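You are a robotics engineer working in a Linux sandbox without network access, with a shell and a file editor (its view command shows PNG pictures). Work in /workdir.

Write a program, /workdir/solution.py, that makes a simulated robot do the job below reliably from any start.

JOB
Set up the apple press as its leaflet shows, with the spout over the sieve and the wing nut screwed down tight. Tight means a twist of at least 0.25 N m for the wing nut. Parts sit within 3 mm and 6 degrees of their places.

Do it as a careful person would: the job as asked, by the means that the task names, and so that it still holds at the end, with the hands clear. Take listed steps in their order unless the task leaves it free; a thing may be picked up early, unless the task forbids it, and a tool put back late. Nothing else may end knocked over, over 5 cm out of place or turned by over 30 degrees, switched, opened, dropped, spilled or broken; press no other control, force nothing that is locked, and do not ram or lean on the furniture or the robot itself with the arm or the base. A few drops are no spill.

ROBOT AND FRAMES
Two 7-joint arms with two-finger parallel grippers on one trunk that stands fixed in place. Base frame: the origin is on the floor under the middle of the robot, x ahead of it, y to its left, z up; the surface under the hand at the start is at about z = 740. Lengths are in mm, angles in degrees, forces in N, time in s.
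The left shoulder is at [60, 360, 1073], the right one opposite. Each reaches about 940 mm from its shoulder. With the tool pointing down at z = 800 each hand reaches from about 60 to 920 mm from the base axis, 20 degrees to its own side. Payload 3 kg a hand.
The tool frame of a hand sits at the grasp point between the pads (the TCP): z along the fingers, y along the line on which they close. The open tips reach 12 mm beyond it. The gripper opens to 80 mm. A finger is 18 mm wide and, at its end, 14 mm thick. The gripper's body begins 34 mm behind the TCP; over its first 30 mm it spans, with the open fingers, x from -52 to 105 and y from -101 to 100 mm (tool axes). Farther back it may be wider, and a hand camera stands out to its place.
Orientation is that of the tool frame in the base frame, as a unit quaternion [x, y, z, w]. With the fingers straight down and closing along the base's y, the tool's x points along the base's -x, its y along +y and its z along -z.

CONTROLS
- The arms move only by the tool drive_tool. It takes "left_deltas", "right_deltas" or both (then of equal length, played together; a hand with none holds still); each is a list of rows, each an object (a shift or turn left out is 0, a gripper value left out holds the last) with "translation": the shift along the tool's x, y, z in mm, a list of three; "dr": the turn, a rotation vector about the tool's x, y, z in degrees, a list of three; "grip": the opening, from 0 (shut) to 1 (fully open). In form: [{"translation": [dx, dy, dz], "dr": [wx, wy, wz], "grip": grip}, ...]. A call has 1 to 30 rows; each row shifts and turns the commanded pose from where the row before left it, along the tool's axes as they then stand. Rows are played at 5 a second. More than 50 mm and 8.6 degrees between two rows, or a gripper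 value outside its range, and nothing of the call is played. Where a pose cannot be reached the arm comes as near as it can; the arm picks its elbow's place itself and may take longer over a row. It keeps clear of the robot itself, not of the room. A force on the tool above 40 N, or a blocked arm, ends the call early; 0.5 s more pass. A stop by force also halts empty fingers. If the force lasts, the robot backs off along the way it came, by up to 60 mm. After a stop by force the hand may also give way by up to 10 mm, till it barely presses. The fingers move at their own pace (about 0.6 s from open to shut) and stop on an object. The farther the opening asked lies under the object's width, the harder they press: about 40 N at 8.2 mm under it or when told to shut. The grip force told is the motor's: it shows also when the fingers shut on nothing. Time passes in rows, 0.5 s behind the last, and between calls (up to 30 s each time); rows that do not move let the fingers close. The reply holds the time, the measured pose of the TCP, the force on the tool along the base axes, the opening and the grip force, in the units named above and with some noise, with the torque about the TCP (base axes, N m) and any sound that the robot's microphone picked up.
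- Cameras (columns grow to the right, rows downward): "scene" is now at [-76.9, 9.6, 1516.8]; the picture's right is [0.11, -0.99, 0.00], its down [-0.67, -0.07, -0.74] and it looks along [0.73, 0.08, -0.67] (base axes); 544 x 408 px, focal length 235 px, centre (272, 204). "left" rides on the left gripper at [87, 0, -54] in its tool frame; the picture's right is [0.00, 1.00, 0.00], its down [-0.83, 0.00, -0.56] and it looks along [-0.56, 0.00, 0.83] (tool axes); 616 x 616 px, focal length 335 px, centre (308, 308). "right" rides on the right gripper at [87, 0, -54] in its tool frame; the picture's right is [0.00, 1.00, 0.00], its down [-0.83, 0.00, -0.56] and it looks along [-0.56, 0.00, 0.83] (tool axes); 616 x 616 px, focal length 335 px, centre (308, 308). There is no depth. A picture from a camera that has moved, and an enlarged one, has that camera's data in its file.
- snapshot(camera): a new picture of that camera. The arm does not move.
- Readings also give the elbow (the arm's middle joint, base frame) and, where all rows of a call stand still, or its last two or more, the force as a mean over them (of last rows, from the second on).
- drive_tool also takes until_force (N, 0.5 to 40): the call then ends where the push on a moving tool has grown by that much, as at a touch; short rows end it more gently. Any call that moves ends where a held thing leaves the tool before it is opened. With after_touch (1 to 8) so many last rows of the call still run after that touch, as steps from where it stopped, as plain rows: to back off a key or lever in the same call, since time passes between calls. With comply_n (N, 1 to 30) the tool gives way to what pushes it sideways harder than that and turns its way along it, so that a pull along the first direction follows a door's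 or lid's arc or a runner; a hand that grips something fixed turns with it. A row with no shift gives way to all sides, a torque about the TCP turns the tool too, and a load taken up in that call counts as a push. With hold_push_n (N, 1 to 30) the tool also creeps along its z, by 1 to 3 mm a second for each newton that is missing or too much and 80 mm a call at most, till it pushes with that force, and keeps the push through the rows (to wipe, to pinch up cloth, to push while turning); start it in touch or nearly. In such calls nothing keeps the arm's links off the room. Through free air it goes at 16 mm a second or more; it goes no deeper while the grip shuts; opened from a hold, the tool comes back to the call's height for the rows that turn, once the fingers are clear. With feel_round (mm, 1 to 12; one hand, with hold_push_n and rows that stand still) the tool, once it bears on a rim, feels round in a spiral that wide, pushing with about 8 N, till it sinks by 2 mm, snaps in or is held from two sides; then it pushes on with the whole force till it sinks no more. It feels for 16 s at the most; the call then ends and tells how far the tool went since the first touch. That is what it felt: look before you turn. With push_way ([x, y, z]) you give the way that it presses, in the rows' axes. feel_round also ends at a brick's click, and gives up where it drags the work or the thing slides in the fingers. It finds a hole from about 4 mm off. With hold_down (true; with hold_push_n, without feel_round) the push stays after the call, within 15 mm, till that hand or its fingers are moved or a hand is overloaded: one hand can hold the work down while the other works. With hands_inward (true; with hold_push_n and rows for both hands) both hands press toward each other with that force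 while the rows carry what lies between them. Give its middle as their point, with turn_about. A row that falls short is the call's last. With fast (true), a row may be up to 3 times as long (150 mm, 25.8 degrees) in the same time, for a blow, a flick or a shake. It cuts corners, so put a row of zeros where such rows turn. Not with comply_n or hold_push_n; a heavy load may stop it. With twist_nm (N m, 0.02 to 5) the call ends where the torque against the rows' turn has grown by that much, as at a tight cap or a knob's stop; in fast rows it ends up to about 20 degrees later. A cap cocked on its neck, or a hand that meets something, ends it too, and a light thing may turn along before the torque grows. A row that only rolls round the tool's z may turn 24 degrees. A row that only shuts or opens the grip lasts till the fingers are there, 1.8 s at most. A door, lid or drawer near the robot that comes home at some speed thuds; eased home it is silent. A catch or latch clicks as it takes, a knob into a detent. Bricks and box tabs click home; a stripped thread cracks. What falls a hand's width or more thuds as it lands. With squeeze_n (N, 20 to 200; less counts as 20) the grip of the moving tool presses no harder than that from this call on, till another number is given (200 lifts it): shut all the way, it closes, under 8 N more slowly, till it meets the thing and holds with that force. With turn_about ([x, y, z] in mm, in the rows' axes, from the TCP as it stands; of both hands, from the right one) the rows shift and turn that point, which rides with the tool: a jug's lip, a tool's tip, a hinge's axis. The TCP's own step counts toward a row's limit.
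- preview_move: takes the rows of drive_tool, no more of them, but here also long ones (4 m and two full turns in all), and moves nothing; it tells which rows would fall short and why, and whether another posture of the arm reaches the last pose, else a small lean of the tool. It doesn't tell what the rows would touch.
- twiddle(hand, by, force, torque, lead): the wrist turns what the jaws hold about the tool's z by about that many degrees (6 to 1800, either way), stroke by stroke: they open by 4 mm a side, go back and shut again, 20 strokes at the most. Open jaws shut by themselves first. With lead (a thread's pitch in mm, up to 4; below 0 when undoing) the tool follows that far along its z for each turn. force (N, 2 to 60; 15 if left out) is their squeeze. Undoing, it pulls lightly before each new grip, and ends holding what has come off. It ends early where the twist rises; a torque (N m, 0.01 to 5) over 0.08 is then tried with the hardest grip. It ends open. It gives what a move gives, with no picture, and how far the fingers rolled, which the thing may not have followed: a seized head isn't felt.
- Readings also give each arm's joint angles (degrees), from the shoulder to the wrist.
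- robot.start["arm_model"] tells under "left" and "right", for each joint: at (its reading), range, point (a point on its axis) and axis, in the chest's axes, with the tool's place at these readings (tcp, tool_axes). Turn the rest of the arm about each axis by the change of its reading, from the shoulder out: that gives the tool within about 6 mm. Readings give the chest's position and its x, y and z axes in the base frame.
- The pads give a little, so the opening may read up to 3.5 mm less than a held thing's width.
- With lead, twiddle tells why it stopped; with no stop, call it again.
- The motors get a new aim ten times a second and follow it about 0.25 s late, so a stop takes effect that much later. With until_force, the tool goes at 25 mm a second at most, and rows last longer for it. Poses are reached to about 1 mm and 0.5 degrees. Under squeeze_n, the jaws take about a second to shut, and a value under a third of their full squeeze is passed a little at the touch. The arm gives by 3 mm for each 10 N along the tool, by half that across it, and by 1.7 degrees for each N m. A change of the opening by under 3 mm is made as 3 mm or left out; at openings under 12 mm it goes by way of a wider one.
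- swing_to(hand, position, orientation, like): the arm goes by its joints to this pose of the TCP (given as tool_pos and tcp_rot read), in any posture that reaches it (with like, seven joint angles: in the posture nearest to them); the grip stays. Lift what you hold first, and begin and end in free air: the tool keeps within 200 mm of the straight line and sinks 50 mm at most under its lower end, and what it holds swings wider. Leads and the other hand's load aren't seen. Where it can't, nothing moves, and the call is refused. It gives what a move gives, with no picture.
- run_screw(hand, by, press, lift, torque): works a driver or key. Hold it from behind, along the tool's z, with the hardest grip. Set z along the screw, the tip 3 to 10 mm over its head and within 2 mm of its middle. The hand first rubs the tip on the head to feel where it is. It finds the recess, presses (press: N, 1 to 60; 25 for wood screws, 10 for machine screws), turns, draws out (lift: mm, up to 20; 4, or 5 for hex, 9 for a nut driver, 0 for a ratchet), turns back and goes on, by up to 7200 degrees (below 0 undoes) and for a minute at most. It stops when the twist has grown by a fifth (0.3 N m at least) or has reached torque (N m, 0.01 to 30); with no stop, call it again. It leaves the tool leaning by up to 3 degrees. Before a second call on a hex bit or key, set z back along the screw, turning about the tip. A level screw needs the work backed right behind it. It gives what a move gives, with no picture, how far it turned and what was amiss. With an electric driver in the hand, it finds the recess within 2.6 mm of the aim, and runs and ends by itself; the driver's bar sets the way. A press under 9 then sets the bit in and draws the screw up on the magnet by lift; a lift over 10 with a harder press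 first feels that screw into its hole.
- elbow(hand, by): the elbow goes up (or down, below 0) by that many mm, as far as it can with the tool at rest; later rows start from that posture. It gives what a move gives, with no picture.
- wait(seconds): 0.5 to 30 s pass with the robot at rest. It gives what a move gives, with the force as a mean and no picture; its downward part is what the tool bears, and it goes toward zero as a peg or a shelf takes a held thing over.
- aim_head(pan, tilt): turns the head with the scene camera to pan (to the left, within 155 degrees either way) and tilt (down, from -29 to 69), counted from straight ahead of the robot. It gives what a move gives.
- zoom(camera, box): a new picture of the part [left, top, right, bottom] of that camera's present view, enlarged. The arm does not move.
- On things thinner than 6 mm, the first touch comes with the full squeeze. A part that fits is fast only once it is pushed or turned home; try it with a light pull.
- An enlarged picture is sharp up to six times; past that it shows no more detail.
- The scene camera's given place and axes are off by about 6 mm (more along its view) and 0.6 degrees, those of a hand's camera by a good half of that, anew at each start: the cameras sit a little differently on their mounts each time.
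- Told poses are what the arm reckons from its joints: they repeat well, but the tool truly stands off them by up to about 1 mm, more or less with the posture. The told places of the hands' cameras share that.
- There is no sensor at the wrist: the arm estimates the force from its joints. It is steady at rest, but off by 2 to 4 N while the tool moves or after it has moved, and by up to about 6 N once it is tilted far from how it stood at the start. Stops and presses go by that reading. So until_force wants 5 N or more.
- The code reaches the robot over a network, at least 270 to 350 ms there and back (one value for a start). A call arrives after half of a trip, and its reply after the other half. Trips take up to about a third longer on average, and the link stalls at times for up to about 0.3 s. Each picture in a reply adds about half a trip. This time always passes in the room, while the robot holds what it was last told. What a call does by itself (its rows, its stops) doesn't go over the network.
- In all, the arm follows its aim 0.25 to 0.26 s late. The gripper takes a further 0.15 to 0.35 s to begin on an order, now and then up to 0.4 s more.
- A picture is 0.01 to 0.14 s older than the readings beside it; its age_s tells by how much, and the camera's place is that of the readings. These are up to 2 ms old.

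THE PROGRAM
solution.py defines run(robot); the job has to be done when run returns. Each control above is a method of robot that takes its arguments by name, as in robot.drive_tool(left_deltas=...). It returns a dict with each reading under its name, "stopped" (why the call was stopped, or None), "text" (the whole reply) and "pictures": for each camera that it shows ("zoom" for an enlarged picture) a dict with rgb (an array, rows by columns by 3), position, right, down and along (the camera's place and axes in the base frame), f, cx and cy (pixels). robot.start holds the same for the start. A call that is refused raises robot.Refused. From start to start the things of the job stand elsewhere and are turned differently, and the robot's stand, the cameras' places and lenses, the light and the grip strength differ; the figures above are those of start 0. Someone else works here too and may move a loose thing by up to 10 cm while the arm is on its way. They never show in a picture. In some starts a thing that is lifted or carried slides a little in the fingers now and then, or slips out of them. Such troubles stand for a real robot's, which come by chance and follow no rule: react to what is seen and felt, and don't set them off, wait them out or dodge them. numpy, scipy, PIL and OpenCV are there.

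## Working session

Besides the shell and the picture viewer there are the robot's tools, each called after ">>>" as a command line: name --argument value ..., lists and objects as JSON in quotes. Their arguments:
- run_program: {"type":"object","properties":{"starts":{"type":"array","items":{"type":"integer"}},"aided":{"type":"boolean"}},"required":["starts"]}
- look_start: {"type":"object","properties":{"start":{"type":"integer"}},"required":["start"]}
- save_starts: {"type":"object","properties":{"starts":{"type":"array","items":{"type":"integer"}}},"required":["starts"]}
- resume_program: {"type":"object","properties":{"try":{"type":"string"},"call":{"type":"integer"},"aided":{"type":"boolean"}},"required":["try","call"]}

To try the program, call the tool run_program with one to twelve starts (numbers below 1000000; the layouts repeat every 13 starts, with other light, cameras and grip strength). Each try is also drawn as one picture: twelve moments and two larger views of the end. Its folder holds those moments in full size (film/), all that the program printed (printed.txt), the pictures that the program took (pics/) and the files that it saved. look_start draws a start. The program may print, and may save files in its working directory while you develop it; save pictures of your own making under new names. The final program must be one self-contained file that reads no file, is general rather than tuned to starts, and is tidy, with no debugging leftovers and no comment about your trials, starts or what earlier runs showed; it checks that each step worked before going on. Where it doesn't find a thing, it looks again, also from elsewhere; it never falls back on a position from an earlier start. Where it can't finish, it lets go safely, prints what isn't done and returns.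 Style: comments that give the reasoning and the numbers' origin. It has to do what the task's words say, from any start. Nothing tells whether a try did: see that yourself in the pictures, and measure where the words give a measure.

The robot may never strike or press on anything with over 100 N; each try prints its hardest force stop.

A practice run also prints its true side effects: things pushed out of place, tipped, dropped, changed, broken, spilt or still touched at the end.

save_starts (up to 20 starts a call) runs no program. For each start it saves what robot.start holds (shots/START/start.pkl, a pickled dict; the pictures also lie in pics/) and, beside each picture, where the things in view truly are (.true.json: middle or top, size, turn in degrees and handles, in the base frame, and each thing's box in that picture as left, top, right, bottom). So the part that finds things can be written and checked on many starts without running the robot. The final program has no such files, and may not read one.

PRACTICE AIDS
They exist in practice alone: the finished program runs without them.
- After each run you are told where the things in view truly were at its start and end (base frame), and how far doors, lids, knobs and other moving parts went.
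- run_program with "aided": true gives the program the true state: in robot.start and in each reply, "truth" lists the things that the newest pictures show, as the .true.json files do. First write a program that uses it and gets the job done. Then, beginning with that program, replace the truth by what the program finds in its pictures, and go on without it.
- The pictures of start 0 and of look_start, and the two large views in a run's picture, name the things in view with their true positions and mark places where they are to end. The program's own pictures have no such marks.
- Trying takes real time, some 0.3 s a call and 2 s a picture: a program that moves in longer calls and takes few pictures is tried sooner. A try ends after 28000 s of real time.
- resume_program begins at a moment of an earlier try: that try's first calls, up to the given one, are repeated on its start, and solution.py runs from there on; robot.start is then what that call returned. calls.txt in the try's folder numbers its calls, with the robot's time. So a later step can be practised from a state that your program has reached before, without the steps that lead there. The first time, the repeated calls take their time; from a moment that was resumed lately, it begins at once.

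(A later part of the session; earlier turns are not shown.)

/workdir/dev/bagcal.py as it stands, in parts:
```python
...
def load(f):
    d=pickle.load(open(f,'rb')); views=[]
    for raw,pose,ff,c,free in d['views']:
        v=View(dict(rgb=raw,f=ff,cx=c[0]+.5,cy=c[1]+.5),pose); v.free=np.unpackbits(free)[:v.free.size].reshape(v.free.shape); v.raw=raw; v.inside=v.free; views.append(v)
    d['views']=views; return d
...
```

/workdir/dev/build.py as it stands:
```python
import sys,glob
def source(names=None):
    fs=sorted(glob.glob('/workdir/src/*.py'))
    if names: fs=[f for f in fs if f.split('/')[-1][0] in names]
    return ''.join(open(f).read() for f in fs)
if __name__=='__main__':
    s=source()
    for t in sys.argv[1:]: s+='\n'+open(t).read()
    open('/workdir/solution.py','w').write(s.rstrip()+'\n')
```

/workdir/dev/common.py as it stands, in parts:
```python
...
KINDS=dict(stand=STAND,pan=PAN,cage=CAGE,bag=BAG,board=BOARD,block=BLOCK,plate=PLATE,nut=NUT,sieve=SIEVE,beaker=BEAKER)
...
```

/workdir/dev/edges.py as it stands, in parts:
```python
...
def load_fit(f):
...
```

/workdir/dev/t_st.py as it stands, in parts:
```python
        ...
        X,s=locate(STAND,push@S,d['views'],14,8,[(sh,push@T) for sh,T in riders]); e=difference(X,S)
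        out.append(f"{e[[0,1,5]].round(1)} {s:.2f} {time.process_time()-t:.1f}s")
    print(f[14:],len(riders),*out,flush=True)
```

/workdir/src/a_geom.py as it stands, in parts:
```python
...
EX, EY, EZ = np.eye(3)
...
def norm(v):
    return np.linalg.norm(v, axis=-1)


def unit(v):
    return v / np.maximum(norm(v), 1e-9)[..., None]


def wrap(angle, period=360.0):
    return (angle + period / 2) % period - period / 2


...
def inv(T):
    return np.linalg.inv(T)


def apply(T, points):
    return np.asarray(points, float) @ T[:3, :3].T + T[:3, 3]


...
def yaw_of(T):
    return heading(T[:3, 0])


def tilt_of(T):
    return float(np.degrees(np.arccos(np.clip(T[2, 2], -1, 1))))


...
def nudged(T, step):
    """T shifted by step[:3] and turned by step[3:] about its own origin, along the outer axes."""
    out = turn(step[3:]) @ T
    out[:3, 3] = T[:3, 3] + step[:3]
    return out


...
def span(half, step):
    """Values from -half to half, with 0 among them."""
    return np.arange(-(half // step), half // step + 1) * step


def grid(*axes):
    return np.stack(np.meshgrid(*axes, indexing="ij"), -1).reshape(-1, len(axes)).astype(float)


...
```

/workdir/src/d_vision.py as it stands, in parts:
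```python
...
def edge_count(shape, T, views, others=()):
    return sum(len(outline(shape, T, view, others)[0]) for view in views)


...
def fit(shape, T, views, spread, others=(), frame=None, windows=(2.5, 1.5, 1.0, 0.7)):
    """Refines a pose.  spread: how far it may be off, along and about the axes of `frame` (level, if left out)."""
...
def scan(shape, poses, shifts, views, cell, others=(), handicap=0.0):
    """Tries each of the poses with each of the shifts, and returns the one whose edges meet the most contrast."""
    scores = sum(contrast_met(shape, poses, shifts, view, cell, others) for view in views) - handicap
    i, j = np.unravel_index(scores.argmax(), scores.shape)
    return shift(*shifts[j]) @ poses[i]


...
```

```bash
cd /workdir; cat dev/t_twist.py; echo ------; cat dev/edges.py | head -60; echo ------; cat dev/x_log.py; echo -----; cat dev/t_end.py; cat dev/mk.sh
```

```text
import sys; sys.argv=sys.argv[:1]; __name__='x'
exec(open('/workdir/dev/edges.py').read())
import re
def tr(f,X):
    T=[t for t in pickle.load(open(f.rsplit('_',1)[0]+'_truth.pkl','rb')) if 'bag' in t['name']]; m=apply(X,(0,27,36))
    t=min(T,key=lambda t:norm(np.array(t['centre'])-m)); return f"{(m-t['centre']).round(1)} y{wrap(yaw_of(X)-t['yaw']):.1f} t{tilt_of(X):.1f}/{t['tilt']}"
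def new(shape,tool,grip,view,others):
    T=tool@grip
    for cell,turned,twisted,slide in STAGES:
        angles=grid(span(twisted,2*cell),span(turned,2*cell),span(twisted,2*cell)); slides=grid(span(slide,1.5*cell),span(3*cell/2,1.5*cell),span(slide,1.5*cell))
        poses=[tool@turn(a)@inv(tool)@T for a in angles]
        T=scan(shape,poses,slides@tool[:3,:3].T,[view],cell,others,0.002*norm(angles)[:,None]+0.004*norm(slides))
    return fit(shape,T,[view],SP,others,tool)
SP=(1,.7,1,1,2,1)
for f in sorted(glob.glob('/workdir/runs/0[345]*/fits/*_bag.pkl')):
    d=pickle.load(open(f,'rb'))
    if d['frame'] is None or f[14:17]<'037' or tilt_of(d['T'])>12 or d['share']>0.87: continue
    d,v,o=load_fit(f); tool=d['frame']; out=[]
    t=time.process_time()
    for STAGES in ([(2,20,8,12),(1,4,4,3)],[(2,20,8,12),(1,4,4,4.5),(.6,2.4,2.4,2.7)]):
        X,s=new(BAG.shape,tool,inv(tool)@d['T'],v,o); out.append(f"| {s:.2f} {tr(f,X)}")
    X,s=settle(BAG,d['T'],[v],[]); out.append(f"| {s:.2f} {tr(f,X)}")
    print(f[14:25],f[-12:-8],f"{d['share']:.2f}",*out,f'{(time.process_time()-t)/2:.1f}s',flush=True)
------
# per edge group: how often it is found, and its offsets along its two face normals.  edges.py kind
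import sys; sys.path.insert(0,'/workdir/dev')
import build
_src=build.source()
build.source=lambda names=None:_src.replace("        self.edges = np.vstack([self.edges, rows])\n","        self.edges = np.vstack([self.edges, rows]); GROUP.update({r.tobytes():(id(self),len(GROUP)) for r in rows})\n").replace("EX, EY, EZ = np.eye(3)","EX, EY, EZ = np.eye(3); GROUP={}")
exec(open('/workdir/dev/common.py').read())
ALLK={k.name:k for k in (STAND,)+PARTS}
def load_fit(f):
    d=pickle.load(open(f,'rb')); run=f.split('/fits')[0]
    calls=[int(l.split()[0]) for l in open(run+'/log.txt') if ' snapshot ' in l or ' zoom ' in l]
    pf=sorted((p for p in glob.glob(run+'/pics/*.png') if '/000_' not in p),key=lambda p:int(p.split('/')[-1].split('_')[0]))[calls.index(d['pic']):]
    rgb=np.array(Image.open(pf[0]).convert('RGB'))
    import re
    op=[float(re.search(r' o=([-\d.]+)',l)[1]) for l in open(run+'/log.txt') if re.match(r' *\d+ t=',l) and int(l.split()[0])<d['pic']][-1]
    mount=CAMERA if d['frame'] is None else inv(d['frame'])@d['pose']
    v=hand_view(dict(rgb=rgb,f=d['f'],cx=d['centre'][0]+.5,cy=d['centre'][1]+.5),d['pose']@inv(mount),mount,op); v.raw=rgb
    return d,v,[(ALLK[n].shape,P) for n,P in d['others']]
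def samples(name):
    kind=KINDS[name]; out=[]
    for f in sorted(glob.glob(f'/workdir/runs/0[23]*/fits/*_{name}.pkl')):
        d=pickle.load(open(f,'rb'))
        if d['share']>0.45 and abs((d['X']@inv(kind.rest))[2,3]-740)<1.2 and lean_of(kind,d['X'])<2 and d['pic']:
            d,v,o=load_fit(f); X=d['X']@inv(kind.rest); out.append(([v],flat_pose(X[0,3],X[1,3],740,yaw_of(X))@kind.rest,o))
    out=out[::1+len(out)//60]
    CAL=pickle.load(open('/workdir/dev/cal.pkl','rb'))
    for f in SURVEYS[::2]:
        truth,log,start=pickle.load(open(f,'rb')); tp=true_poses(truth)
        views=[hand_view(e['pic'],shift(*CAL[f,e['side']][2])@told_tool(e['pic']),CAL[f,e['side']][0],80) for e in log if e['tag'] in('survey','stand')]
        T=[T for n,T in tp if n==name][0]; o=[(KINDS[n].shape,P) for n,P in tp if P is not T and norm(P[:2,3]-T[:2,3])<250]
        out.append((best_views(kind,T,views,o)[:4],T,o))
    return out
if __name__=='__main__':
    name=sys.argv[1]; kind=KINDS[name]; sh=kind.shape; S=samples(name); E0=sh.edges.copy()
    gid=np.array([GROUP[r.tobytes()][1] for r in E0]); gs=sorted(set(gid)); R={g:[] for g in gs}; shares=[]
    for views,T,o in S:
        sh.edges=E0; T,share=fit(sh,T,views,(2,2,.05,.01,.01,2 if kind.period else .01),o); shares.append(share)
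        for v in views:
            for g in gs:
                sh.edges=E0[gid==g]; P,n,w,dr=outline(sh,T,v,o)
                if not len(P): continue
                E=sh.edges[cKDTree(apply(T,sh.edges[:,:3])).query(P)[1]]
                size=v.pixel_size(P.mean(0)); px=v.project(P); off,st=nearest_edges(v,px,n,dr,np.full(len(P),max(2,2.0/size)))
                J=np.stack([((v.project(P+E[:,k:k+3]@T[:3,:3].T*.1)-px)*n).sum(1)*10*size for k in(6,9)],1)
                R[g].append(np.c_[off*size,st,J,w,np.full(len(P),size)])
    print(len(S),'samples; shares',np.percentile(shares,[0,10,50,90]).round(2))
    for g in gs:
        if not R[g]: continue
        r=np.vstack(R[g]); E=E0[gid==g]; ok=r[:,1]>.03; w=ok/(r[:,5]+.3)**2; x=np.zeros(2)
        for _ in range(8):
            ww=w/(1+((r[:,0]-r[:,2:4]@x)/.4)**2); x=np.linalg.solve(r[:,2:4].T@(r[:,2:4]*ww[:,None])+np.eye(2)*.01*ww.sum()+1e-9*np.eye(2),r[:,2:4].T@(r[:,0]*ww))
        hit=lambda x,m:(ok&(np.abs(r[:,0]-r[:,2:4]@x)<np.maximum(.5,.6*r[:,5])))[m].mean() if m.any() else np.nan
        print(f"{str(E[0,:3].round(1)):22s} r{norm(E[0,:2]):5.1f} a{E[0,6:9].round(0).astype(int)} b{E[0,9:12].round(1)} wt{r[:,4].sum()/len(S):5.1f} hit out {hit(0*x,r[:,4]==1):.2f}>{hit(x,r[:,4]==1):.2f} in {hit(0*x,r[:,4]<1):.2f}>{hit(x,r[:,4]<1):.2f} st{np.median(r[:,1]):.2f} da {x[0]:5.2f} db {x[1]:5.2f}")
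------
import re,pickle,time,os,traceback
np.set_printoptions(precision=2,suppress=True,linewidth=200)
LOG=open('log.txt','w'); NCALL=[0]; JOB=[None]; TRUTH=[None]; os.makedirs('fits',exist_ok=True)
def log(*a): print(*a,file=LOG,flush=True)
_call=Link.call
def call(self,control,**k):
    r=_call(self,control,**k); NCALL[0]+=1
    side='left' if ('left_deltas' in k or 'left' in (k.get('camera'),k.get('hand'))) else 'right'
    for p in r.get('pictures',{}).values(): p['_n']=NCALL[0]
    if r.get('truth') and control in('snapshot','zoom'): TRUTH[0]=r['truth']; pickle.dump(r['truth'],open(f'fits/{NCALL[0]:04d}_truth.pkl','wb'))
    if control in('snapshot','zoom'): log(f"{NCALL[0]:4d} {control} {side} {k.get('box','')}"); return r
    o={a:b for a,b in k.items() if not a.endswith('deltas')}; R=self.readings
    log(f"{NCALL[0]:4d} t={R['clock']:.0f} {control[:5]} {side[0]} n={len(k.get(side+'_deltas',[]))} {o or ''} p={R[side+'_tool_pos']} F={R[side+'_wrist_force']} M={R[side+'_ft_torque']} o={R[side+'_opening']} g={R[side+'_grasp_force']} q7={R[side+'_joint angles'][6]} q={R[side+'_joint angles'][:3]}",'STOP '+r['stopped'][:70] if r.get('stopped') else '',['sound '+l for l in r['text'].split('\n') if re.search('sound|thud|heard|click|crack',l)] or '')
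    return r
Link.call=call
ALLK={k.name:k for k in (STAND,)+PARTS}
_fit=fit
def fit(shape,T,views,spread,others=(),frame=None,**k):
    X,share=_fit(shape,T,views,spread,others,frame,**k)
    name=[n for n,kk in ALLK.items() if kk.shape is shape]; name=name[0].split()[-1] if name else 'x'
    if len(views)==1:
        F=SAME if frame is None else frame; d=difference(X,T); d=np.r_[d[:3]@F[:3,:3],d[3:]@F[:3,:3]]
        log(f"     fit {name} share={share:.2f} d={d} at={X[:3,3]} yaw={yaw_of(X):.1f} tilt={tilt_of(X):.1f}")
        v=views[0]; im=np.clip(v.rgb-25,0,255).astype(np.uint8).copy()
        P,n,w,dr=outline(shape,X,v,others)
        for p,ww in zip(v.project(P),w): cv2.circle(im,tuple((p*16).astype(int)),12,(0,255,255) if ww>0.41 else (255,0,255),-1,cv2.LINE_AA,4)
        tag=f'fits/{NCALL[0]:04d}_{name}'; tag+='b' if os.path.exists(tag+'.jpg') else ''
        if NCALL[0]>43:
            cv2.imwrite(tag+'.jpg',im[::-1,::-1,::-1])
            pickle.dump(dict(pose=v.pose,f=v.f,centre=v.centre,free=np.packbits(v.free),X=X,T=T,frame=frame,share=share,others=[([n for n,kk in ALLK.items() if kk.shape is sh][0],P) for sh,P in others],pic=getattr(v,'pic',None)),open(tag+'.pkl','wb'))
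    return X,share
def save_state(job):
    st=dict(things=[(t.kind.name,t.pose) for t in job.things],built=[job.things.index(t) for t in job.built],move=job.move and (job.arms.index(job.move.arm),job.things.index(job.move.thing)),top=job.top,clutter=job.clutter,
        arms=[(a.mount,a.offset,a.stand,job.things.index(a.held) if a.held else None,a.grasp and tuple(a.grasp),a.grip) for a in job.arms],
        start=job.link.robot.start if False else START[0],readings={k:v for k,v in job.link.readings.items() if k not in('pictures','truth')},n=NCALL[0])
    pickle.dump(st,open(f'state_{NCALL[0]}.pkl','wb')); log('STATE',NCALL[0])
START=[None]
class Shim:
    def __init__(s,robot,start): s._r=robot; s.start=start
    def __getattr__(s,n): return getattr(s._r,n)
def load_state(robot,path):
    st=pickle.load(open(path,'rb')); START[0]=st['start']; NCALL[0]=st['n']
    job=Job(Shim(robot,st['start'])); job.link.readings.update(st['readings']); job.link.readings.update({k:v for k,v in robot.start.items() if k!='pictures'})
    job.things=[Thing(ALLK[n],T) for n,T in st['things']]; job.built=[job.things[k] for k in st['built']]
    if st['move']: job.move=Move(0,job.arms[st['move'][0]],job.things[st['move'][1]],None,None,None)
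    job.stand=job.things[0]; job.top,job.clutter=st['top'],st['clutter']
    for a,(m,o,s,h,g,gr) in zip(job.arms,st['arms']):
        a.mount,a.offset,a.stand,a.grip=m,o,s,gr; a.held=None if h is None else job.things[h]; a.grasp=g and Grasp(*g)
    return job
def wrap_method(name,before=None):
    f=getattr(Job,name)
    def g(self,*a,**k):
        if START[0] is None:
            START[0]=dict(self.link.robot.start); START[0]['pictures']={c:{**p,'rgb':np.zeros(p['rgb'].shape[:2]+(0,),np.uint8)} for c,p in START[0]['pictures'].items()}
        if before: before(self,*a,**k)
        try: return f(self,*a,**k)
        except Trouble as e:
            if not hasattr(e,'seen'): e.seen=1; log('TROUBLE',name,e)
            raise
    setattr(Job,name,g)
def gidx(m):
    for L in (ALL_GRASPS,PRESSES):
        for i,g in enumerate(L.get(m.thing.kind.name,())):
            if g is m.grasp: return i
def lm(tag): return lambda s,m,*a,**k: log(f"== {tag} {m.thing.kind.name} {m.arm.side} g{gidx(m)} cost={m.cost:.1f} from {m.source[:3,3]} yaw {yaw_of(m.source):.0f} to {m.goal[:3,3]} yaw {yaw_of(m.goal):.0f} cpu={time.process_time():.0f}")
wrap_method('advance',lambda s,*a: save_state(s))
wrap_method('take',lm('take')); wrap_method('drag',lm('drag'))
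wrap_method('insert',lambda s,arm,goal,*a: log('== put',goal[:3,3],round(yaw_of(goal),1)))
wrap_method('survey'); wrap_method('search',lambda s,t,*a: log('== search',t.kind.name))
_calibrate=calibrate
def calibrate(*a):
    r=_calibrate(*a); log('calib',difference(r[0],CAMERA),r[1][:3,3],yaw_of(r[1]),r[2]); return r

_drive=Arm.drive
def drive(self,poses,*a,**k):
    r=_drive(self,poses,*a,**k)
    if len(poses) and not r: log('     err',difference(self.pose,poses[-1]).round(1))
    return r
Arm.drive=drive

NPIC={}
_vi=View.__init__
def vi(self,picture,*a,**k):
    _vi(self,picture,*a,**k); self.pic=picture.get('_n'); self.raw=picture['rgb']
View.__init__=vi
wrap_method('screw',lambda s: (save_state(s),log('== screw')))
wrap_method('recover',lambda s: (save_state(s),log('== recover'))); wrap_method('inspect',lambda s: log('== inspect')); wrap_method('lay_down',lambda s,*a: log('== lay_down'))

_inp=Job.in_place
def in_place(self,arm,pose,step):
    if pose is None: log('!! verdict',step.kind.name,'not seen'); return False
    r=_inp(self,arm,pose,step); miss=inv(arm.stand@step.place)@pose; m=step.kind.shape.middle
    log('!! verdict' if not r else '   verdict',step.kind.name,r,(apply(miss,m)-m).round(1),round(wrap(yaw_of(miss),step.kind.period or 1),1),round(tilt_of(miss),1)); return r
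Job.in_place=in_place
_ff=find_fallen
def find_fallen(kind,views,spot,known,tilts):
    t=time.process_time(); r=_ff(kind,views,spot,known,tilts)
    log('!! fallen',kind.name,tilts[0],None if r[0] is None else (apply(r[0],kind.shape.middle),round(lean_of(kind,r[0]))),round(r[1],2),f'{time.process_time()-t:.0f}s'); return r
def dumpviews(views): return [(np.clip(v.raw,0,255),v.pose,v.f,v.centre,np.packbits(v.free)) for v in views]
_fa=Scene.find_at
def find_at(self,kind,spot,views,last):
    pickle.dump(dict(kind=kind.name,last=last,spot=spot,built=[0]*len(self.built),known=[(t.kind.name,t.pose) for t in self.things if t.pose is not None],truth=TRUTH[0],
        views=dumpviews(views)),open(f'find_{NCALL[0]}.pkl','wb'))
    r=_fa(self,kind,spot,views,last); log('!! find_at',kind.name,r is not None and (apply(r,kind.shape.middle),round(lean_of(kind,r)))); return r
Scene.find_at=find_at
_la=Scene.look_around; LAST=[None]
def look_around(self,*a): LAST[0]=_la(self,*a); return LAST[0]
Scene.look_around=look_around
_cf=Scene.confirm
def confirm(self,thing,pose):
    known=[(t.kind.name,t.pose) for t in self.things if t.pose is not None]; r=_cf(self,thing,pose); kind=thing.kind
    pickle.dump(dict(kind=kind.name,last=pose,spot=apply(pose,kind.shape.middle),known=known,truth=TRUTH[0],views=dumpviews(LAST[0][1])),open(f'conf_{NCALL[0]}.pkl','wb'))
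    tr=[t for t in TRUTH[0] or [] if kind.name.split()[-1] in t['name']]; tr=tr and min(tr,key=lambda t:norm(t['centre']-apply(pose,kind.shape.middle)))
    log('!! confirm',kind.name,bool(r) and (thing.middle,round(lean_of(kind,thing.pose)),thing.pose[2,:3]),'truth',tr and (tr['centre'],tr.get('tilt'))); return r
Scene.confirm=confirm
wrap_method('true_up',lambda s,*a: log('== true_up'))
_cl=clutter
def clutter(views,top,known):
    r=_cl(views,top,known); log('!! clutter',len(r),int((norm(r[:,:2]-known[0][1][:2,3])<170).sum())); return r
_sth=Scene.still_there
def still_there(self,thing,views):
    r=_sth(self,thing,views)
    if not r: log('!! not there',thing.kind.name,thing.middle)
    return r
Scene.still_there=still_there
wrap_method('follow_stand',lambda s,p: log('!! follow_stand',difference(p@s.stand.pose,s.stand.pose)))
_sn=Job.see_nut
def see_nut(self,*a):
    r=_sn(self,*a); log('   nut height',round(r,1)); return r
Job.see_nut=see_nut
_mf=Job.misfit
def _tu(s):
    pass
_tu0=Job.true_up
def true_up(self):
    def mf(arm,pose,step):
        r=_mf(arm,pose,step); miss=inv(arm.stand@step.place)@pose; m=step.kind.shape.middle; seen[step.kind.name+str(id(step)%97)]=f"{(apply(miss,m)-m).round(1)} {wrap(yaw_of(miss),step.kind.period):.1f} {r:.2f}"; return r
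    seen={}; self.misfit=mf
    try: _tu0(self)
    finally: del self.misfit; log('!! trued',seen,'checks',self.checks)
Job.true_up=true_up
-----
from common import *
PL={'beaker':[(0,-102.8)],'sieve':[(0,-102.8)],'pan':[(0,-10.5)],'cage':[(0,0)],'bag':[(0,27.2),(0,-27.2)],'board':[(0,27.3),(0,-27.3)],'block':[(0,23),(0,-23),(23,0),(-23,0)],'plate':[(0,0)],'nut':[(0,0)]}
for pat in sys.argv[1:]:
  for run in sorted(glob.glob(f'/workdir/runs/{pat}*')):
    fs=sorted(glob.glob(run+'/fits/*_truth.pkl')); seen={}
    for f in fs[-12:]:
        tr=pickle.load(open(f,'rb'))
        for t in tr:
            n=NAMES.get(t['name'])
            if n=='stand': st=t
    S=flat_pose(*st['centre'],st['yaw'])@shift(0,30); out={}
    for f in fs[-3:]:
        for t in pickle.load(open(f,'rb')):
            n=NAMES.get(t['name'])
            if n in PL:
                p=apply(inv(S),t['centre'])[:2]; k=np.argmin(norm(np.array(PL[n])-p)); d=p-PL[n][k]
                out[n+str(k)]=(norm(d),wrap(t['yaw']-st['yaw'],90) if n in('pan','bag','board','block') else 0)
    w=sorted(out,key=lambda k:-out[k][0])[:3]; y=max(out,key=lambda k:abs(out[k][1]))
    print(run[14:],len(out),*[f'{k} {out[k][0]:.1f}' for k in w],'| yaw',y,out[y][1])
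#!/bin/bash
# mk.sh tail [run call]
cd /workdir; cp dev/$1.py /tmp/tail.py
if [ -n "$2" ]; then f=$(ls /workdir/runs/$2*/state_$3.pkl); sed -i "s#^RESUME=None#RESUME='$f'#" /tmp/tail.py; fi
python3 dev/build.py dev/x_log.py /tmp/tail.py && python3 -m pyflakes solution.py 2>/dev/null | grep -v redefinition; python3 -c "import ast;ast.parse(open('solution.py').read())"
```

```bash
cd /workdir; python3 dev/lg.py 060_start100 0 100000 0 2>&1 | tail -50; ls runs/060_start100
```

```text
 609 fit nut share=0.35 d=[0.02 0.01 0.07 0. 0.08 0. ] at=[ 626.55 59.82 1034.9 ] yaw=129.0 tilt=0.4
610 == put [624.51 59.96 997.15] 128.8
 611 fit nut share=0.55 d=[-0.12 -0.13 0.35 0.04 0.54 0.09] at=[ 635.21 57.38 1009.1 ] yaw=125.2 tilt=1.0
 615 fit nut share=0.47 d=[ 0.11 -0.02 0.43 0.03 0.38 -0.02] at=[ 634.07 61.86 1010.38] yaw=125.8 tilt=1.1
 619 fit nut share=0.46 d=[ 0.22 -0.2 0.9 0.07 1.09 0.04] at=[ 636.53 56.92 1008.55] yaw=124.7 tilt=1.2
 623 fit nut share=0.48 d=[ 0.28 0.07 -0.47 -0.01 -0.94 -0.02] at=[ 636.67 60.98 1009.62] yaw=127.1 tilt=0.7
 627 fit nut share=0.53 d=[-1.02 -0.38 -0.48 -0.01 -1.17 0.12] at=[ 630.11 53.98 1009.33] yaw=118.5 tilt=3.4
 631 fit nut share=0.46 d=[ 0.25 -0.06 0.5 0. 0.22 0.03] at=[ 615.45 52.27 1012.13] yaw=114.6 tilt=4.9
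 635 fit nut share=0.43 d=[-0.27 0.03 -0.12 -0.02 -0.74 0.02] at=[ 617.76 54.04 1012.06] yaw=115.4 tilt=4.4
 639 fit nut share=0.45 d=[ 0.21 -0.28 0.76 0.02 1.31 0.09] at=[ 626.94 56.71 1010.05] yaw=113.4 tilt=5.1
 643 fit nut share=0.51 d=[-0.14 -0.14 -0.14 -0.05 -0.52 -0.01] at=[ 628.22 57.6 1010.17] yaw=118.0 tilt=3.5
 647 fit nut share=0.50 d=[ 0.33 -0.18 1.27 0. 1.44 -0.01] at=[ 625.78 55.81 1009.93] yaw=116.1 tilt=4.3
 651 fit nut share=0.46 d=[-0.22 -0.02 -0.09 0.02 -0.3 -0.08] at=[ 627.42 54.76 1010.1 ] yaw=118.1 tilt=3.8
 655 fit nut share=0.53 d=[-0.06 -0.01 -0.07 0. 0.04 -0.01] at=[ 624.31 57.98 1011.96] yaw=129.0 tilt=0.0
 655 fit nut share=0.50 d=[-0.13 -0.04 0.26 -0.02 0.21 -0.02] at=[ 628.47 53.32 1009.86] yaw=117.5 tilt=3.9
 659 fit nut share=0.44 d=[-0.36 0.08 0.38 -0.06 0.78 -0.02] at=[ 629.23 52.97 1009.88] yaw=116.4 tilt=4.1
662 TROUBLE insert a wing nut would not go in
662 == recover
662 == lay_down
 665 fit nut share=0.45 d=[-0. -0.01 -0.01 0. -0.01 -0. ] at=[673.25 384.82 797.21] yaw=121.0 tilt=91.9
666 TROUBLE lay_down a wing nut slipped out of the fingers
666 == recover
666 == search wing nut
675 !! find_at wing nut (array([642.85,389.13,755.02]),0)
688 !! confirm wing nut (array([642.72,389.21,755.02]),0,array([ 0.,-1.,0.])) truth ([643.0,389.0,755.0],90)
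688 !! verdict wing nut False [ -17.2 329.3 -262.1] 114.6 90.0
705 == inspect
 verdict block True [ 0.6 -0.9 -0.4] -0.1 0.5
 verdict pressure plate True [ 0.1 -1.2 -0.5] 0.1 0.4
720 !! clutter 9742 0
720 == take wing nut left g16 cost=0.4 from [661.69 395.54 755.02] yaw 108 to [624.51 59.96 997.15] yaw 159 cpu=112
731 == put [624.51 59.96 997.15] 158.8
 verdict wing nut True [-0.3 -1.3 -0.3] 165.4 0.4
737 == screw
 nut height 9.8
 nut height 7.7
 nut height 7.4
 nut height 6.3
 nut height 5.6
 nut height 5.1
 nut height 4.4
 nut height 3.6
 nut height 2.5
 nut height 2.4
 nut height 0.6
 nut height -0.2
 nut height -0.3
 nut height -0.5
 nut height -0.4
837 == end cpu 117
calls.txt
conf_185.pkl
conf_344.pkl
conf_508.pkl
conf_564.pkl
conf_688.pkl
conf_75.pkl
film
film.png
find_172.pkl
find_331.pkl
find_495.pkl
find_551.pkl
find_62.pkl
find_675.pkl
fits
log.txt
pics
printed.txt
solution.py
state_107.pkl
state_124.pkl
state_142.pkl
state_156.pkl
state_163.pkl
state_217.pkl
state_233.pkl
state_250.pkl
state_268.pkl
state_281.pkl
state_300.pkl
state_314.pkl
state_323.pkl
state_379.pkl
state_398.pkl
state_415.pkl
state_431.pkl
state_447.pkl
state_45.pkl
state_464.pkl
state_480.pkl
state_487.pkl
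state_53.pkl
state_564.pkl
state_580.pkl
state_598.pkl
state_662.pkl
state_666.pkl
state_720.pkl
state_737.pkl
```

```bash
cd /workdir; grep -n "" runs/060_start100/log.txt | awk -F: '$1>0' | sed -n '/== take wing nut/,/615 fit/p' | cut -c1-260 | head -50; ls runs/060_start100/fits | grep -E "^06[01]"
```

```text
1123:== take wing nut left g1 cost=0.5 from [550.48 496.96 755.  ] yaw 96 to [624.51  59.96 997.15] yaw 129 cpu=101
1124: 599 t=1462 drive r n=18  p=[429.5, -490.3, 1112.6] F=[-0.3, -2.3, 0.8] M=[0.26, -0.04, -0.09] o=40.2 g=0.2 q7=-21.6 q=[-24.7, -29.4, 4.8]  
1125:     err [-0.5 -0.3  2.6 -0.1  0.1  0.1]
1126: 600 t=1465 drive l n=12  p=[519.3, 525.0, 848.2] F=[5.7, -1.4, -1.1] M=[0.08, 0.56, -0.05] o=37.2 g=0.0 q7=-114.7 q=[-15.7, 14.1, -5.7]  
1127:     err [-0.6 -0.3  0.1 -0.3  0.3  0.1]
1128: 601 snapshot left 
1129:     fit nut share=0.90 d=[-0.15 -0.75 -0.    0.    0.   -0.3 ] at=[550.33 496.22 755.  ] yaw=95.8 tilt=90.0
1130: 602 t=1470 drive l n=3 {'until_force': 7.0} p=[519.5, 525.5, 761.5] F=[3.5, 0.1, 0.3] M=[-0.01, 0.19, -0.01] o=37.2 g=0.1 q7=-125.0 q=[-19.9, 27.6, 0.5]  
1131:     err [-0.4  0.8 -0.6  0.3 -0.1  0.2]
1132: 603 t=1471 drive l n=1 {'until_force': 7.0} p=[520.6, 524.2, 758.8] F=[3.9, 1.2, 0.4] M=[-0.19, 0.42, -0.05] o=37.2 g=0.0 q7=-125.4 q=[-19.9, 28.2, 0.7]  
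1133:     err [ 0.7 -0.5  0.7  0.3 -0.2 -0.2]
1134: 604 t=1473 drive l n=1  p=[520.7, 524.2, 758.7] F=[3.9, 0.6, -0.2] M=[-0.27, 0.39, 0.0] o=26.7 g=45.2 q7=-125.7 q=[-20.3, 28.2, 0.9]  
1135: 605 snapshot left 
1136:     fit nut share=0.76 d=[ 0.05  0.12 -0.04 -0.12 -0.04 -0.18] at=[550.4  496.44 754.93] yaw=96.1 tilt=90.2
1137:     fit nut share=0.75 d=[ 0.37 -0.05 -0.66  0.06 -0.61  0.01] at=[549.95 497.02 753.46] yaw=95.9 tilt=89.3
1138: 606 t=1475 drive l n=1 {'until_force': 14.0} p=[520.0, 524.3, 788.4] F=[5.3, -0.2, -3.9] M=[-0.11, 0.66, -0.15] o=26.9 g=45.1 q7=-122.2 q=[-18.9, 23.3, -1.0]  
1139:     err [-0.7  0.1 -0.3  0.1 -0.1  0. ]
1140: 607 t=1482 drive l n=30  p=[606.8, 100.1, 1061.6] F=[1.3, -0.3, -5.1] M=[0.02, -0.05, 0.09] o=26.7 g=44.8 q7=-21.0 q=[-0.2, 35.3, 7.9]  
1141: 608 t=1484 drive l n=3  p=[610.1, 85.8, 1061.5] F=[3.1, -0.7, -5.6] M=[-0.25, 0.27, -0.23] o=26.7 g=44.9 q7=-19.3 q=[-0.1, 36.6, 8.9]  
1142:     err [ 2.  -0.5 -1.3  0.2  0.2  0.2]
1143: 609 snapshot left 
1144:     fit nut share=0.35 d=[0.02 0.01 0.07 0.   0.08 0.  ] at=[ 626.55   59.82 1034.9 ] yaw=129.0 tilt=0.4
1145:     fit nut share=0.65 d=[-0.28 -0.02  0.45  0.05  0.03 -0.05] at=[ 622.7    59.34 1035.66] yaw=134.8 tilt=1.9
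1146: 610 t=1486 drive l n=3 {'until_force': 7.0} p=[615.6, 88.3, 1037.4] F=[2.1, -2.1, -2.2] M=[0.28, -0.12, -0.33] o=26.7 g=44.9 q7=-19.4 q=[0.0, 44.7, 9.8]  
1147:     err [ 0.2 -0.1 -0.3 -0.1 -0.1 -0.2]
1148:== put [624.51  59.96 997.15] 128.8
1149: 611 snapshot left 
1150:     fit nut share=0.60 d=[ 0.01 -0.02  0.05  0.01  0.1  -0.01] at=[ 624.55   59.47 1011.8 ] yaw=128.5 tilt=0.1
1151:     fit nut share=0.55 d=[-0.12 -0.13  0.35  0.04  0.54  0.09] at=[ 635.21   57.38 1009.1 ] yaw=125.2 tilt=1.0
1152: 612 t=1488 drive l n=2  p=[615.7, 88.2, 1038.5] F=[1.2, -1.4, -2.2] M=[0.14, -0.14, -0.25] o=26.7 g=44.8 q7=-19.4 q=[-0.1, 44.2, 9.7]  
1153:     err [ 0.4 -0.3  0.8 -0.  -0.1  0.1]
1154: 613 t=1490 drive l n=1 {'until_force': 7.0} p=[614.6, 88.2, 1030.5] F=[0.4, -1.6, 0.2] M=[-0.01, -0.04, -0.15] o=26.7 g=45.3 q7=-20.3 q=[-0.1, 44.7, 9.8] STOP stopped in row 1 (left hand): the force on the tool changed by as much 
1155: 614 t=1491 drive l n=2  p=[614.8, 88.5, 1037.5] F=[1.4, -2.1, -3.3] M=[0.11, 0.08, -0.32] o=26.7 g=45.0 q7=-19.5 q=[-0.2, 44.1, 9.9]  
1156:     err [ 0.2  0.3 -0.2  0.3  0.1  0. ]
1157: 615 snapshot left 
1158:     fit nut share=0.65 d=[-0.05 -0.01 -0.05  0.   -0.   -0.01] at=[ 623.88   59.68 1011.99] yaw=129.0 tilt=0.1
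1159:     fit nut share=0.47 d=[ 0.11 -0.02  0.43  0.03  0.38 -0.02] at=[ 634.07   61.86 1010.38] yaw=125.8 tilt=1.1
1160: 616 t=1493 drive l n=2  p=[616.2, 88.5, 1037.8] F=[1.2, -1.8, -3.6] M=[0.15, 0.16, -0.34] o=26.7 g=44.8 q7=-19.3 q=[-0.3, 44.4, 9.9]  
1161:     err [-0.1  0.   0.1  0.   0.   0.2]
1162: 617 t=1494 drive l n=1 {'until_force': 7.0} p=[616.3, 88.4, 1031.0] F=[3.0, -0.7, -0.7] M=[0.16, -0.16, -0.36] o=26.7 g=45.0 q7=-19.8 q=[-0.2, 45.4, 10.0] STOP stopped in row 1 (left hand): the force on the tool changed by as much 
1163: 618 t=1495 drive l n=2  p=[616.3, 88.7, 1037.2] F=[1.5, 0.1, -4.2] M=[0.07, 0.02, -0.16] o=26.7 g=45.4 q7=-19.2 q=[-0.3, 44.8, 10.1]  
1164:     err [ 0.   0.3 -0.5  0.2  0.  -0.1]
1165: 619 snapshot left 
1166:     fit nut share=0.61 d=[-0.04 -0.02 -0.05 -0.   -0.05  0.  ] at=[ 625.51   60.2  1011.58] yaw=128.6 tilt=0.2
1167:     fit nut share=0.46 d=[ 0.22 -0.2   0.9   0.07  1.09  0.04] at=[ 636.53   56.92 1008.55] yaw=124.7 tilt=1.2
1168: 620 t=1497 drive l n=2  p=[615.7, 89.7, 1038.0] F=[1.0, -1.7, -2.6] M=[0.2, -0.13, -0.16] o=26.7 g=44.9 q7=-19.3 q=[-0.4, 44.1, 10.0]  
1169:     err [ 0.5  0.2  0.3  0.2 -0.1  0.2]
1170: 621 t=1499 drive l n=1 {'until_force': 7.0} p=[615.3, 89.7, 1030.6] F=[2.6, -1.0, 0.6] M=[0.22, -0.1, -0.16] o=26.7 g=44.9 q7=-20.2 q=[-0.5, 44.9, 10.1] STOP stopped in row 1 (left hand): the force on the tool changed by as much 
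1171: 622 t=1500 drive l n=2  p=[615.3, 89.7, 1037.7] F=[2.8, -2.9, -3.9] M=[-0.01, 0.18, -0.63] o=26.7 g=45.2 q7=-19.6 q=[-0.6, 44.3, 10.3]  
1172:     err [0.  0.  0.  0.1 0.  0.1]
0601_nut.jpg
0601_nut.pkl
0601_truth.pkl
0605_nut.jpg
0605_nut.pkl
0605_nutb.jpg
0605_nutb.pkl
0605_truth.pkl
0609_nut.jpg
0609_nut.pkl
0609_nutb.jpg
0609_nutb.pkl
0609_truth.pkl
0611_nut.jpg
0611_nut.pkl
0611_nutb.jpg
0611_nutb.pkl
0611_truth.pkl
0615_nut.jpg
0615_nut.pkl
0615_nutb.jpg
0615_nutb.pkl
0615_truth.pkl
0619_nut.jpg
0619_nut.pkl
0619_nutb.jpg
0619_nutb.pkl
0619_truth.pkl
```

```bash
cd /workdir; python3 - <<'E'
import pickle
from PIL import Image
for n in ('0605','0609','0611'):
    print([ (t['centre'],t.get('yaw'),t.get('tilt')) for t in pickle.load(open(f'runs/060_start100/fits/{n}_truth.pkl','rb')) if 'nut' in t['name']])
ims=[Image.open(f'runs/060_start100/fits/{n}.jpg') for n in ('0605_nut','0609_nutb','0611_nut')]
W=Image.new('RGB',(616*3,616))
for k,i in enumerate(ims): W.paste(i,(616*k,0))
W.save('/tmp/a.png')
E
```

```text
[([530.0, 494.0, 755.0], -85.0, 90)]
[([615.0, 50.0, 1058.0], -69.0, 6)]
[([616.0, 52.0, 1034.0], -75.0, 7)]
```

View /tmp/a.png

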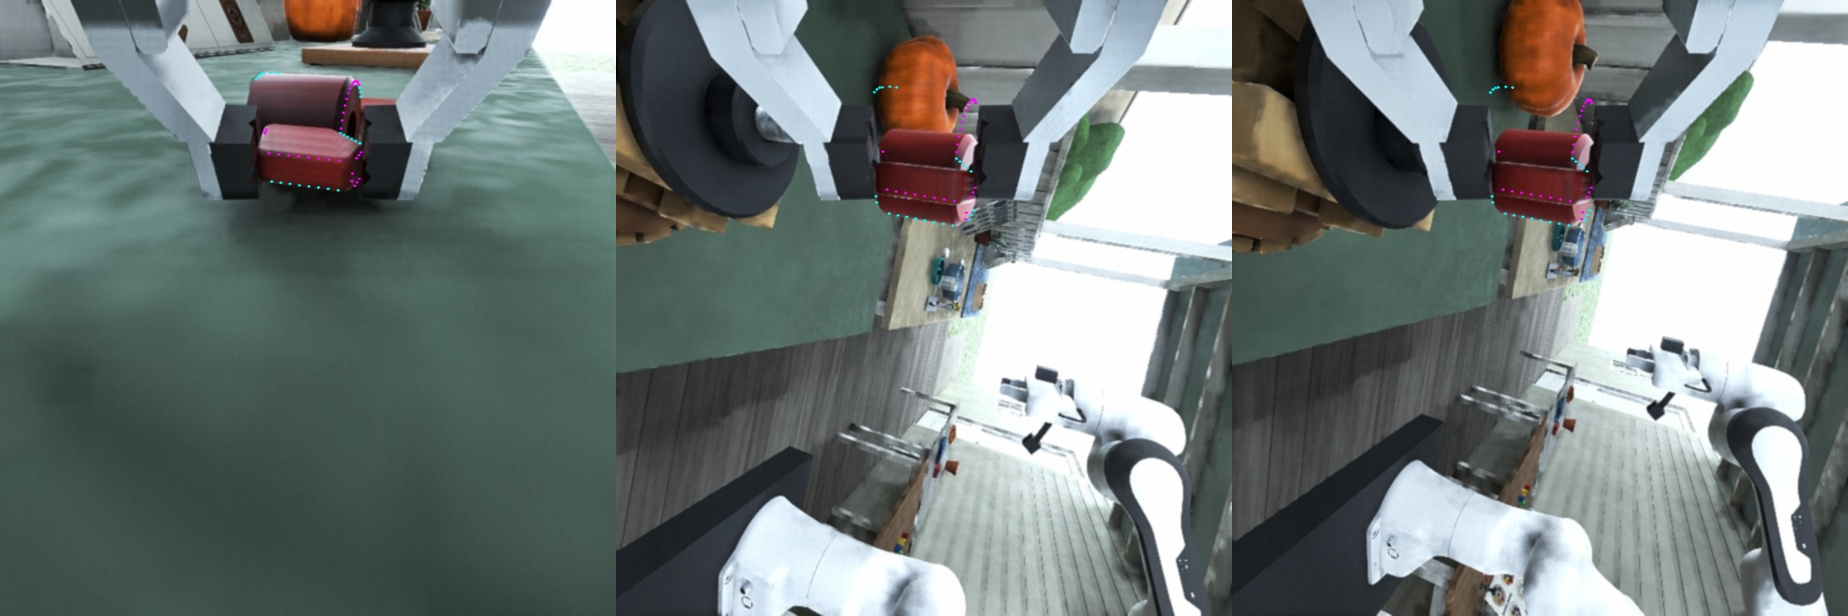

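```bash
cd /workdir; cat > dev/t_wide.py <<'E'
import sys; ARG=sys.argv[1:]; sys.argv=sys.argv[:1]; __name__='x'
exec(open('/workdir/dev/edges.py').read())
import re,os
def tr(f,kind,X):
    T=[t for t in pickle.load(open(f.rsplit('_',1)[0]+'_truth.pkl','rb')) if kind.name.split()[-1] in t['name']]; m=apply(X,kind.shape.middle)
    if not T: return 'none'
    t=min(T,key=lambda t:norm(np.array(t['centre'])-m)); return f"{norm(m-t['centre']):4.1f} y{wrap(yaw_of(X)-t['yaw'],min(kind.period or 1,180)):5.1f} t{tilt_of(X):.0f}/{t.get('tilt',0)}"
def search(kind,tool,grip,views,others,sag,turned,spin,pose,share):
    shape=kind.shape
    angles, slides = grid(span(turned, 3), span(4.5 * sag, 1.5),span(spin,4.5)), grid(span(12, 1.5), [0], span(12, 1.5))
    sags_about = unit(np.cross(tool[:3, 1], EZ))
    poses = [nudged(tool, np.r_[0, 0, 0, t * tool[:3, 1] + s * sags_about+w*EZ]) @ grip for t, s,w in angles]
    slid = scan(shape, poses, slides @ tool[:3, :3].T, views, 1.0, others, 0.002 * norm(angles)[:, None] + 0.004 * norm(slides))
    slid, better = fit(shape, slid, views, (1, 0.3, 1, max(sag, 0.3)*(1+(spin>0)), 2, max(sag, 0.3)*(1+(spin>0))), others, tool)
    better *= min(1.0, edge_count(shape, slid, views, others) / max(edge_count(shape, pose, views, others), 1) + 0.2)
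    return (slid,better) if better>share+.15 else (pose,share)
for f in sorted(glob.glob('/workdir/runs/0[56]*/fits/*.pkl')):
    name=f.split('_')[-1][:-4]
    if name not in ARG or f[14:17]<'054': continue
    d=pickle.load(open(f,'rb'))
    if d['frame'] is None or d['share']>0.62: continue
    try: d,v,o=load_fit(f)
    except Exception as e: print(f,e); continue
    tool=d['frame']; kind=KINDS[name]; thin=name in('pan','cage'); sag=1.0 if thin else .1
    out=[f"{d['share']:.2f} {tr(f,kind,d['X'])}"]
    for turned,spin in ((21,0),(21,9) if thin else (36,0)):
        t=time.process_time(); X,s=search(kind,tool,inv(tool)@d['T'],[v],o,sag,turned,spin,d['X'],d['share']); out.append(f"| {s:.2f} {tr(f,kind,X)}")
    print(f[14:26],f[-9-len(name):-4],*out,f'{time.process_time()-t:.1f}s',flush=True)
E
cd dev; (OMP_NUM_THREADS=1 timeout 550 python3 t_wide.py pan cage > /tmp/w1.txt 2>&1 &) ; OMP_NUM_THREADS=1 timeout 550 python3 t_wide.py nut plate block board sieve beaker > /tmp/w2.txt 2>&1; sleep 5; wc -l /tmp/w?.txt; cat /tmp/w2.txt | head -120
```

```text
   5 /tmp/w1.txt
  32 /tmp/w2.txt
  37 total
057_start70/ 0408_nut 0.61  0.3 y  0.2 t90/90 | 0.61  0.3 y  0.2 t90/90 | 0.61  0.3 y  0.2 t90/90 0.0s
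057_start75/ 0411_board 0.49  2.4 y  0.4 t175/175 | 0.91  0.9 y  1.0 t174/175 | 0.91  0.9 y  1.0 t174/175 0.1s
057_start75/ 0777_nut 0.42  1.3 y  0.1 t90/90 | 0.68  0.5 y  0.1 t90/90 | 0.68  0.5 y  0.1 t90/90 0.0s
057_start76/ 0313_nut 0.62  0.6 y -0.8 t90/90 | 0.62  0.6 y -0.8 t90/90 | 0.62  0.6 y -0.8 t90/90 0.1s
057_start77/ 0070_sieve 0.12  1.2 y -0.1 t0/0 | 0.79  2.9 y -0.1 t0/0 | 0.79  2.9 y -0.1 t0/0 0.1s
057_start77/ 0079_sieve 0.17  4.4 y  0.3 t0/7 | 0.66  1.1 y  0.3 t10/7 | 0.70  2.9 y  0.3 t2/7 0.1s
057_start78/ 0320_block 0.36  2.9 y  0.3 t0/3 | 0.36  2.9 y  0.3 t0/3 | 0.81  1.0 y  0.3 t3/3 0.1s
057_start78/ 0322_block 0.46  2.9 y -0.1 t1/3 | 0.71  1.9 y -0.2 t3/3 | 0.78  0.7 y -0.1 t4/3 0.0s
058_start84/ 0296_board 0.13 11.1 y  0.5 t0/0 | 0.96  1.2 y  0.2 t0/0 | 0.96  1.2 y  0.2 t0/0 0.1s
058_start85/ 0486_nut 0.31  3.5 y -0.2 t0/2 | 0.84  1.5 y  1.4 t1/2 | 0.84  1.5 y  1.4 t1/2 0.1s
058_start90/ 0052_beaker 0.52  0.9 y  0.3 t1/0 | 0.76  1.5 y -0.1 t0/0 | 0.76  1.5 y -0.1 t0/0 0.1s
058_start90/ 0512_nut 0.39  4.1 y  2.5 t0/1 | 0.71  2.9 y  0.8 t1/1 | 0.78  1.3 y  0.2 t1/1 0.1s
060_start100 0473_block 0.50  2.0 y  0.1 t0/2 | 0.50  2.0 y  0.1 t0/2 | 0.83  7.7 y  0.1 t12/2 0.1s
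060_start100 0475_block 0.52  1.6 y -0.4 t0/2 | 0.82  8.9 y -0.4 t13/2 | 0.83  7.6 y -0.4 t12/2 0.1s
060_start100 0609_nut 0.35 15.5 y 18.0 t0/6 | 0.65 11.7 y 23.8 t2/6 | 0.58  9.3 y  2.7 t5/6 0.1s
060_start100 0611_nut 0.60 11.5 y 23.5 t0/7 | 0.60 11.5 y 23.5 t0/7 | 0.60 11.5 y 23.5 t0/7 0.1s
060_start100 0619_nut 0.61 11.4 y 22.6 t0/7 | 0.61 11.4 y 22.6 t0/7 | 0.61 11.4 y 22.6 t0/7 0.1s
060_start100 0623_nut 0.56 10.7 y 22.0 t0/7 | 0.56 10.7 y 22.0 t0/7 | 0.56 10.7 y 22.0 t0/7 0.1s
060_start100 0627_nut 0.58 11.0 y 21.7 t0/6 | 0.58 11.0 y 21.7 t0/6 | 0.58 11.0 y 21.7 t0/6 0.1s
060_start100 0631_nut 0.56 10.9 y 21.9 t0/6 | 0.56 10.9 y 21.9 t0/6 | 0.56 10.9 y 21.9 t0/6 0.1s
060_start100 0635_nut 0.58 11.6 y 21.8 t0/6 | 0.58 11.6 y 21.8 t0/6 | 0.58 11.6 y 21.8 t0/6 0.1s
060_start100 0639_nut 0.61 10.8 y 21.8 t0/6 | 0.61 10.8 y 21.8 t0/6 | 0.61 10.8 y 21.8 t0/6 0.1s
060_start100 0643_nut 0.57 10.5 y 21.7 t0/6 | 0.57 10.5 y 21.7 t0/6 | 0.57 10.5 y 21.7 t0/6 0.1s
060_start100 0647_nut 0.57 10.3 y 20.7 t0/6 | 0.57 10.3 y 20.7 t0/6 | 0.57 10.3 y 20.7 t0/6 0.1s
060_start100 0651_nut 0.56 10.8 y 20.0 t0/6 | 0.56 10.8 y 20.0 t0/6 | 0.56 10.8 y 20.0 t0/6 0.1s
060_start100 0655_nut 0.53 10.3 y 20.0 t0/6 | 0.53 10.3 y 20.0 t0/6 | 0.53 10.3 y 20.0 t0/6 0.1s
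060_start100 0659_nut 0.57 10.7 y 20.4 t0/6 | 0.57 10.7 y 20.4 t0/6 | 0.57 10.7 y 20.4 t0/6 0.1s
060_start100 0665_nut 0.45 10.6 y  5.0 t92/88 | 0.45 10.6 y  5.0 t92/88 | 0.45 10.6 y  5.0 t92/88 0.1s
060_start103 0054_beaker 0.56  0.8 y -0.1 t0/0 | 0.56  0.8 y -0.1 t0/0 | 0.56  0.8 y -0.1 t0/0 0.1s
060_start103 0496_plate 0.19  6.9 y -0.0 t0/1 | 0.87  1.0 y -0.0 t1/1 | 0.87  1.0 y -0.0 t1/1 0.1s
060_start96/ 0444_nut 0.34  1.5 y -0.7 t90/90 | 0.77  1.4 y -0.3 t90/90 | 0.77  1.4 y -0.3 t90/90 0.1s
060_start98/ 0545_plate 0.34  3.1 y -0.4 t0/0 | 0.91  1.5 y -0.4 t0/0 | 0.91  1.5 y -0.4 t0/0 0.1s
```

```bash
sleep 20; cat /tmp/w1.txt
```

```text
055_start62/ 0465_cage 0.57  1.8 y  0.3 t2/1 | 0.57  1.8 y  0.3 t2/1 | 0.57  1.8 y  0.3 t2/1 1.3s
057_start72/ 0231_cage 0.44  3.3 y  2.5 t2/1 | 0.77  3.4 y  1.1 t2/1 | 0.82  3.6 y  0.8 t3/1 1.3s
058_start85/ 0098_pan 0.40 10.5 y-81.5 t0/5 | 0.73  1.9 y-81.4 t5/5 | 0.73  1.3 y-84.5 t5/5 1.9s
058_start85/ 0173_pan 0.62  0.9 y 89.8 t1/1 | 0.78  1.2 y-89.9 t1/1 | 0.78  1.2 y-89.9 t1/1 1.9s
058_start87/ 0149_pan 0.46 19.0 y-90.0 t1/8 | 0.84  0.8 y-89.4 t6/8 | 0.76  2.2 y-88.9 t6/8 2.0s
058_start89/ 0308_cage 0.18  3.1 y  3.1 t1/1 | 0.44 11.6 y  3.8 t15/1 | 0.89  1.2 y -0.1 t1/1 1.4s
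060_start104 0128_cage 0.49  2.6 y  0.8 t1/3 | 0.91  1.1 y  0.4 t4/3 | 0.91  1.1 y  0.4 t4/3 1.2s
060_start98/ 0117_cage 0.31  9.0 y -6.1 t0/4 | 0.31  9.0 y -6.1 t0/4 | 0.78  3.7 y -0.7 t6/4 1.3s
060_start98/ 0188_cage 0.40  7.4 y  4.6 t1/4 | 0.60  4.5 y  3.8 t5/4 | 0.88  1.2 y  0.1 t3/4 1.3s
060_start98/ 0193_cage 0.49  2.8 y  3.2 t0/2 | 0.49  2.8 y  3.2 t0/2 | 0.88  1.6 y -0.6 t2/2 1.5s
060_start98/ 0198_cage 0.55  2.6 y  3.6 t0/2 | 0.55  2.6 y  3.6 t0/2 | 0.88  1.6 y -0.3 t3/2 1.4s
060_start98/ 0203_cage 0.57  2.6 y  3.9 t0/2 | 0.57  2.6 y  3.9 t0/2 | 0.87  2.1 y -0.0 t2/2 1.3s
060_start98/ 0208_cage 0.54  3.4 y  3.9 t0/2 | 0.54  3.4 y  3.9 t0/2 | 0.87  1.3 y -0.1 t2/2 1.4s
060_start98/ 0213_cage 0.54  3.1 y  3.7 t0/2 | 0.54  3.1 y  3.7 t0/2 | 0.84  1.5 y -0.2 t2/2 1.4s
060_start98/ 0218_cage 0.53  3.4 y  3.7 t0/1 | 0.53  3.4 y  3.7 t0/1 | 0.87  1.0 y -0.3 t2/1 1.4s
060_start98/ 0223_cage 0.57  3.6 y  3.7 t0/2 | 0.57  3.6 y  3.7 t0/2 | 0.89  1.3 y -0.3 t2/2 1.5s
060_start98/ 0228_cage 0.55  2.9 y  3.6 t0/2 | 0.55  2.9 y  3.6 t0/2 | 0.86  0.4 y -0.3 t2/2 1.4s
060_start98/ 0233_cage 0.52  3.4 y  3.7 t0/2 | 0.52  3.4 y  3.7 t0/2 | 0.87  0.9 y -0.3 t2/2 1.4s
060_start98/ 0237_cage 0.56  3.6 y  3.6 t0/2 | 0.56  3.6 y  3.6 t0/2 | 0.86  1.4 y -0.5 t2/2 1.4s
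060_start98/ 0242_cage 0.50  3.1 y  3.7 t0/2 | 0.50  3.1 y  3.7 t0/2 | 0.84  1.4 y -0.4 t3/2 1.5s
060_start98/ 0247_cage 0.57  3.3 y  3.6 t0/2 | 0.57  3.3 y  3.6 t0/2 | 0.86  1.6 y -0.6 t2/2 1.5s
060_start98/ 0255_cage 0.51  3.3 y  3.8 t7/6 | 0.51  3.3 y  3.8 t7/6 | 0.88  0.8 y  0.1 t7/6 1.3s
```

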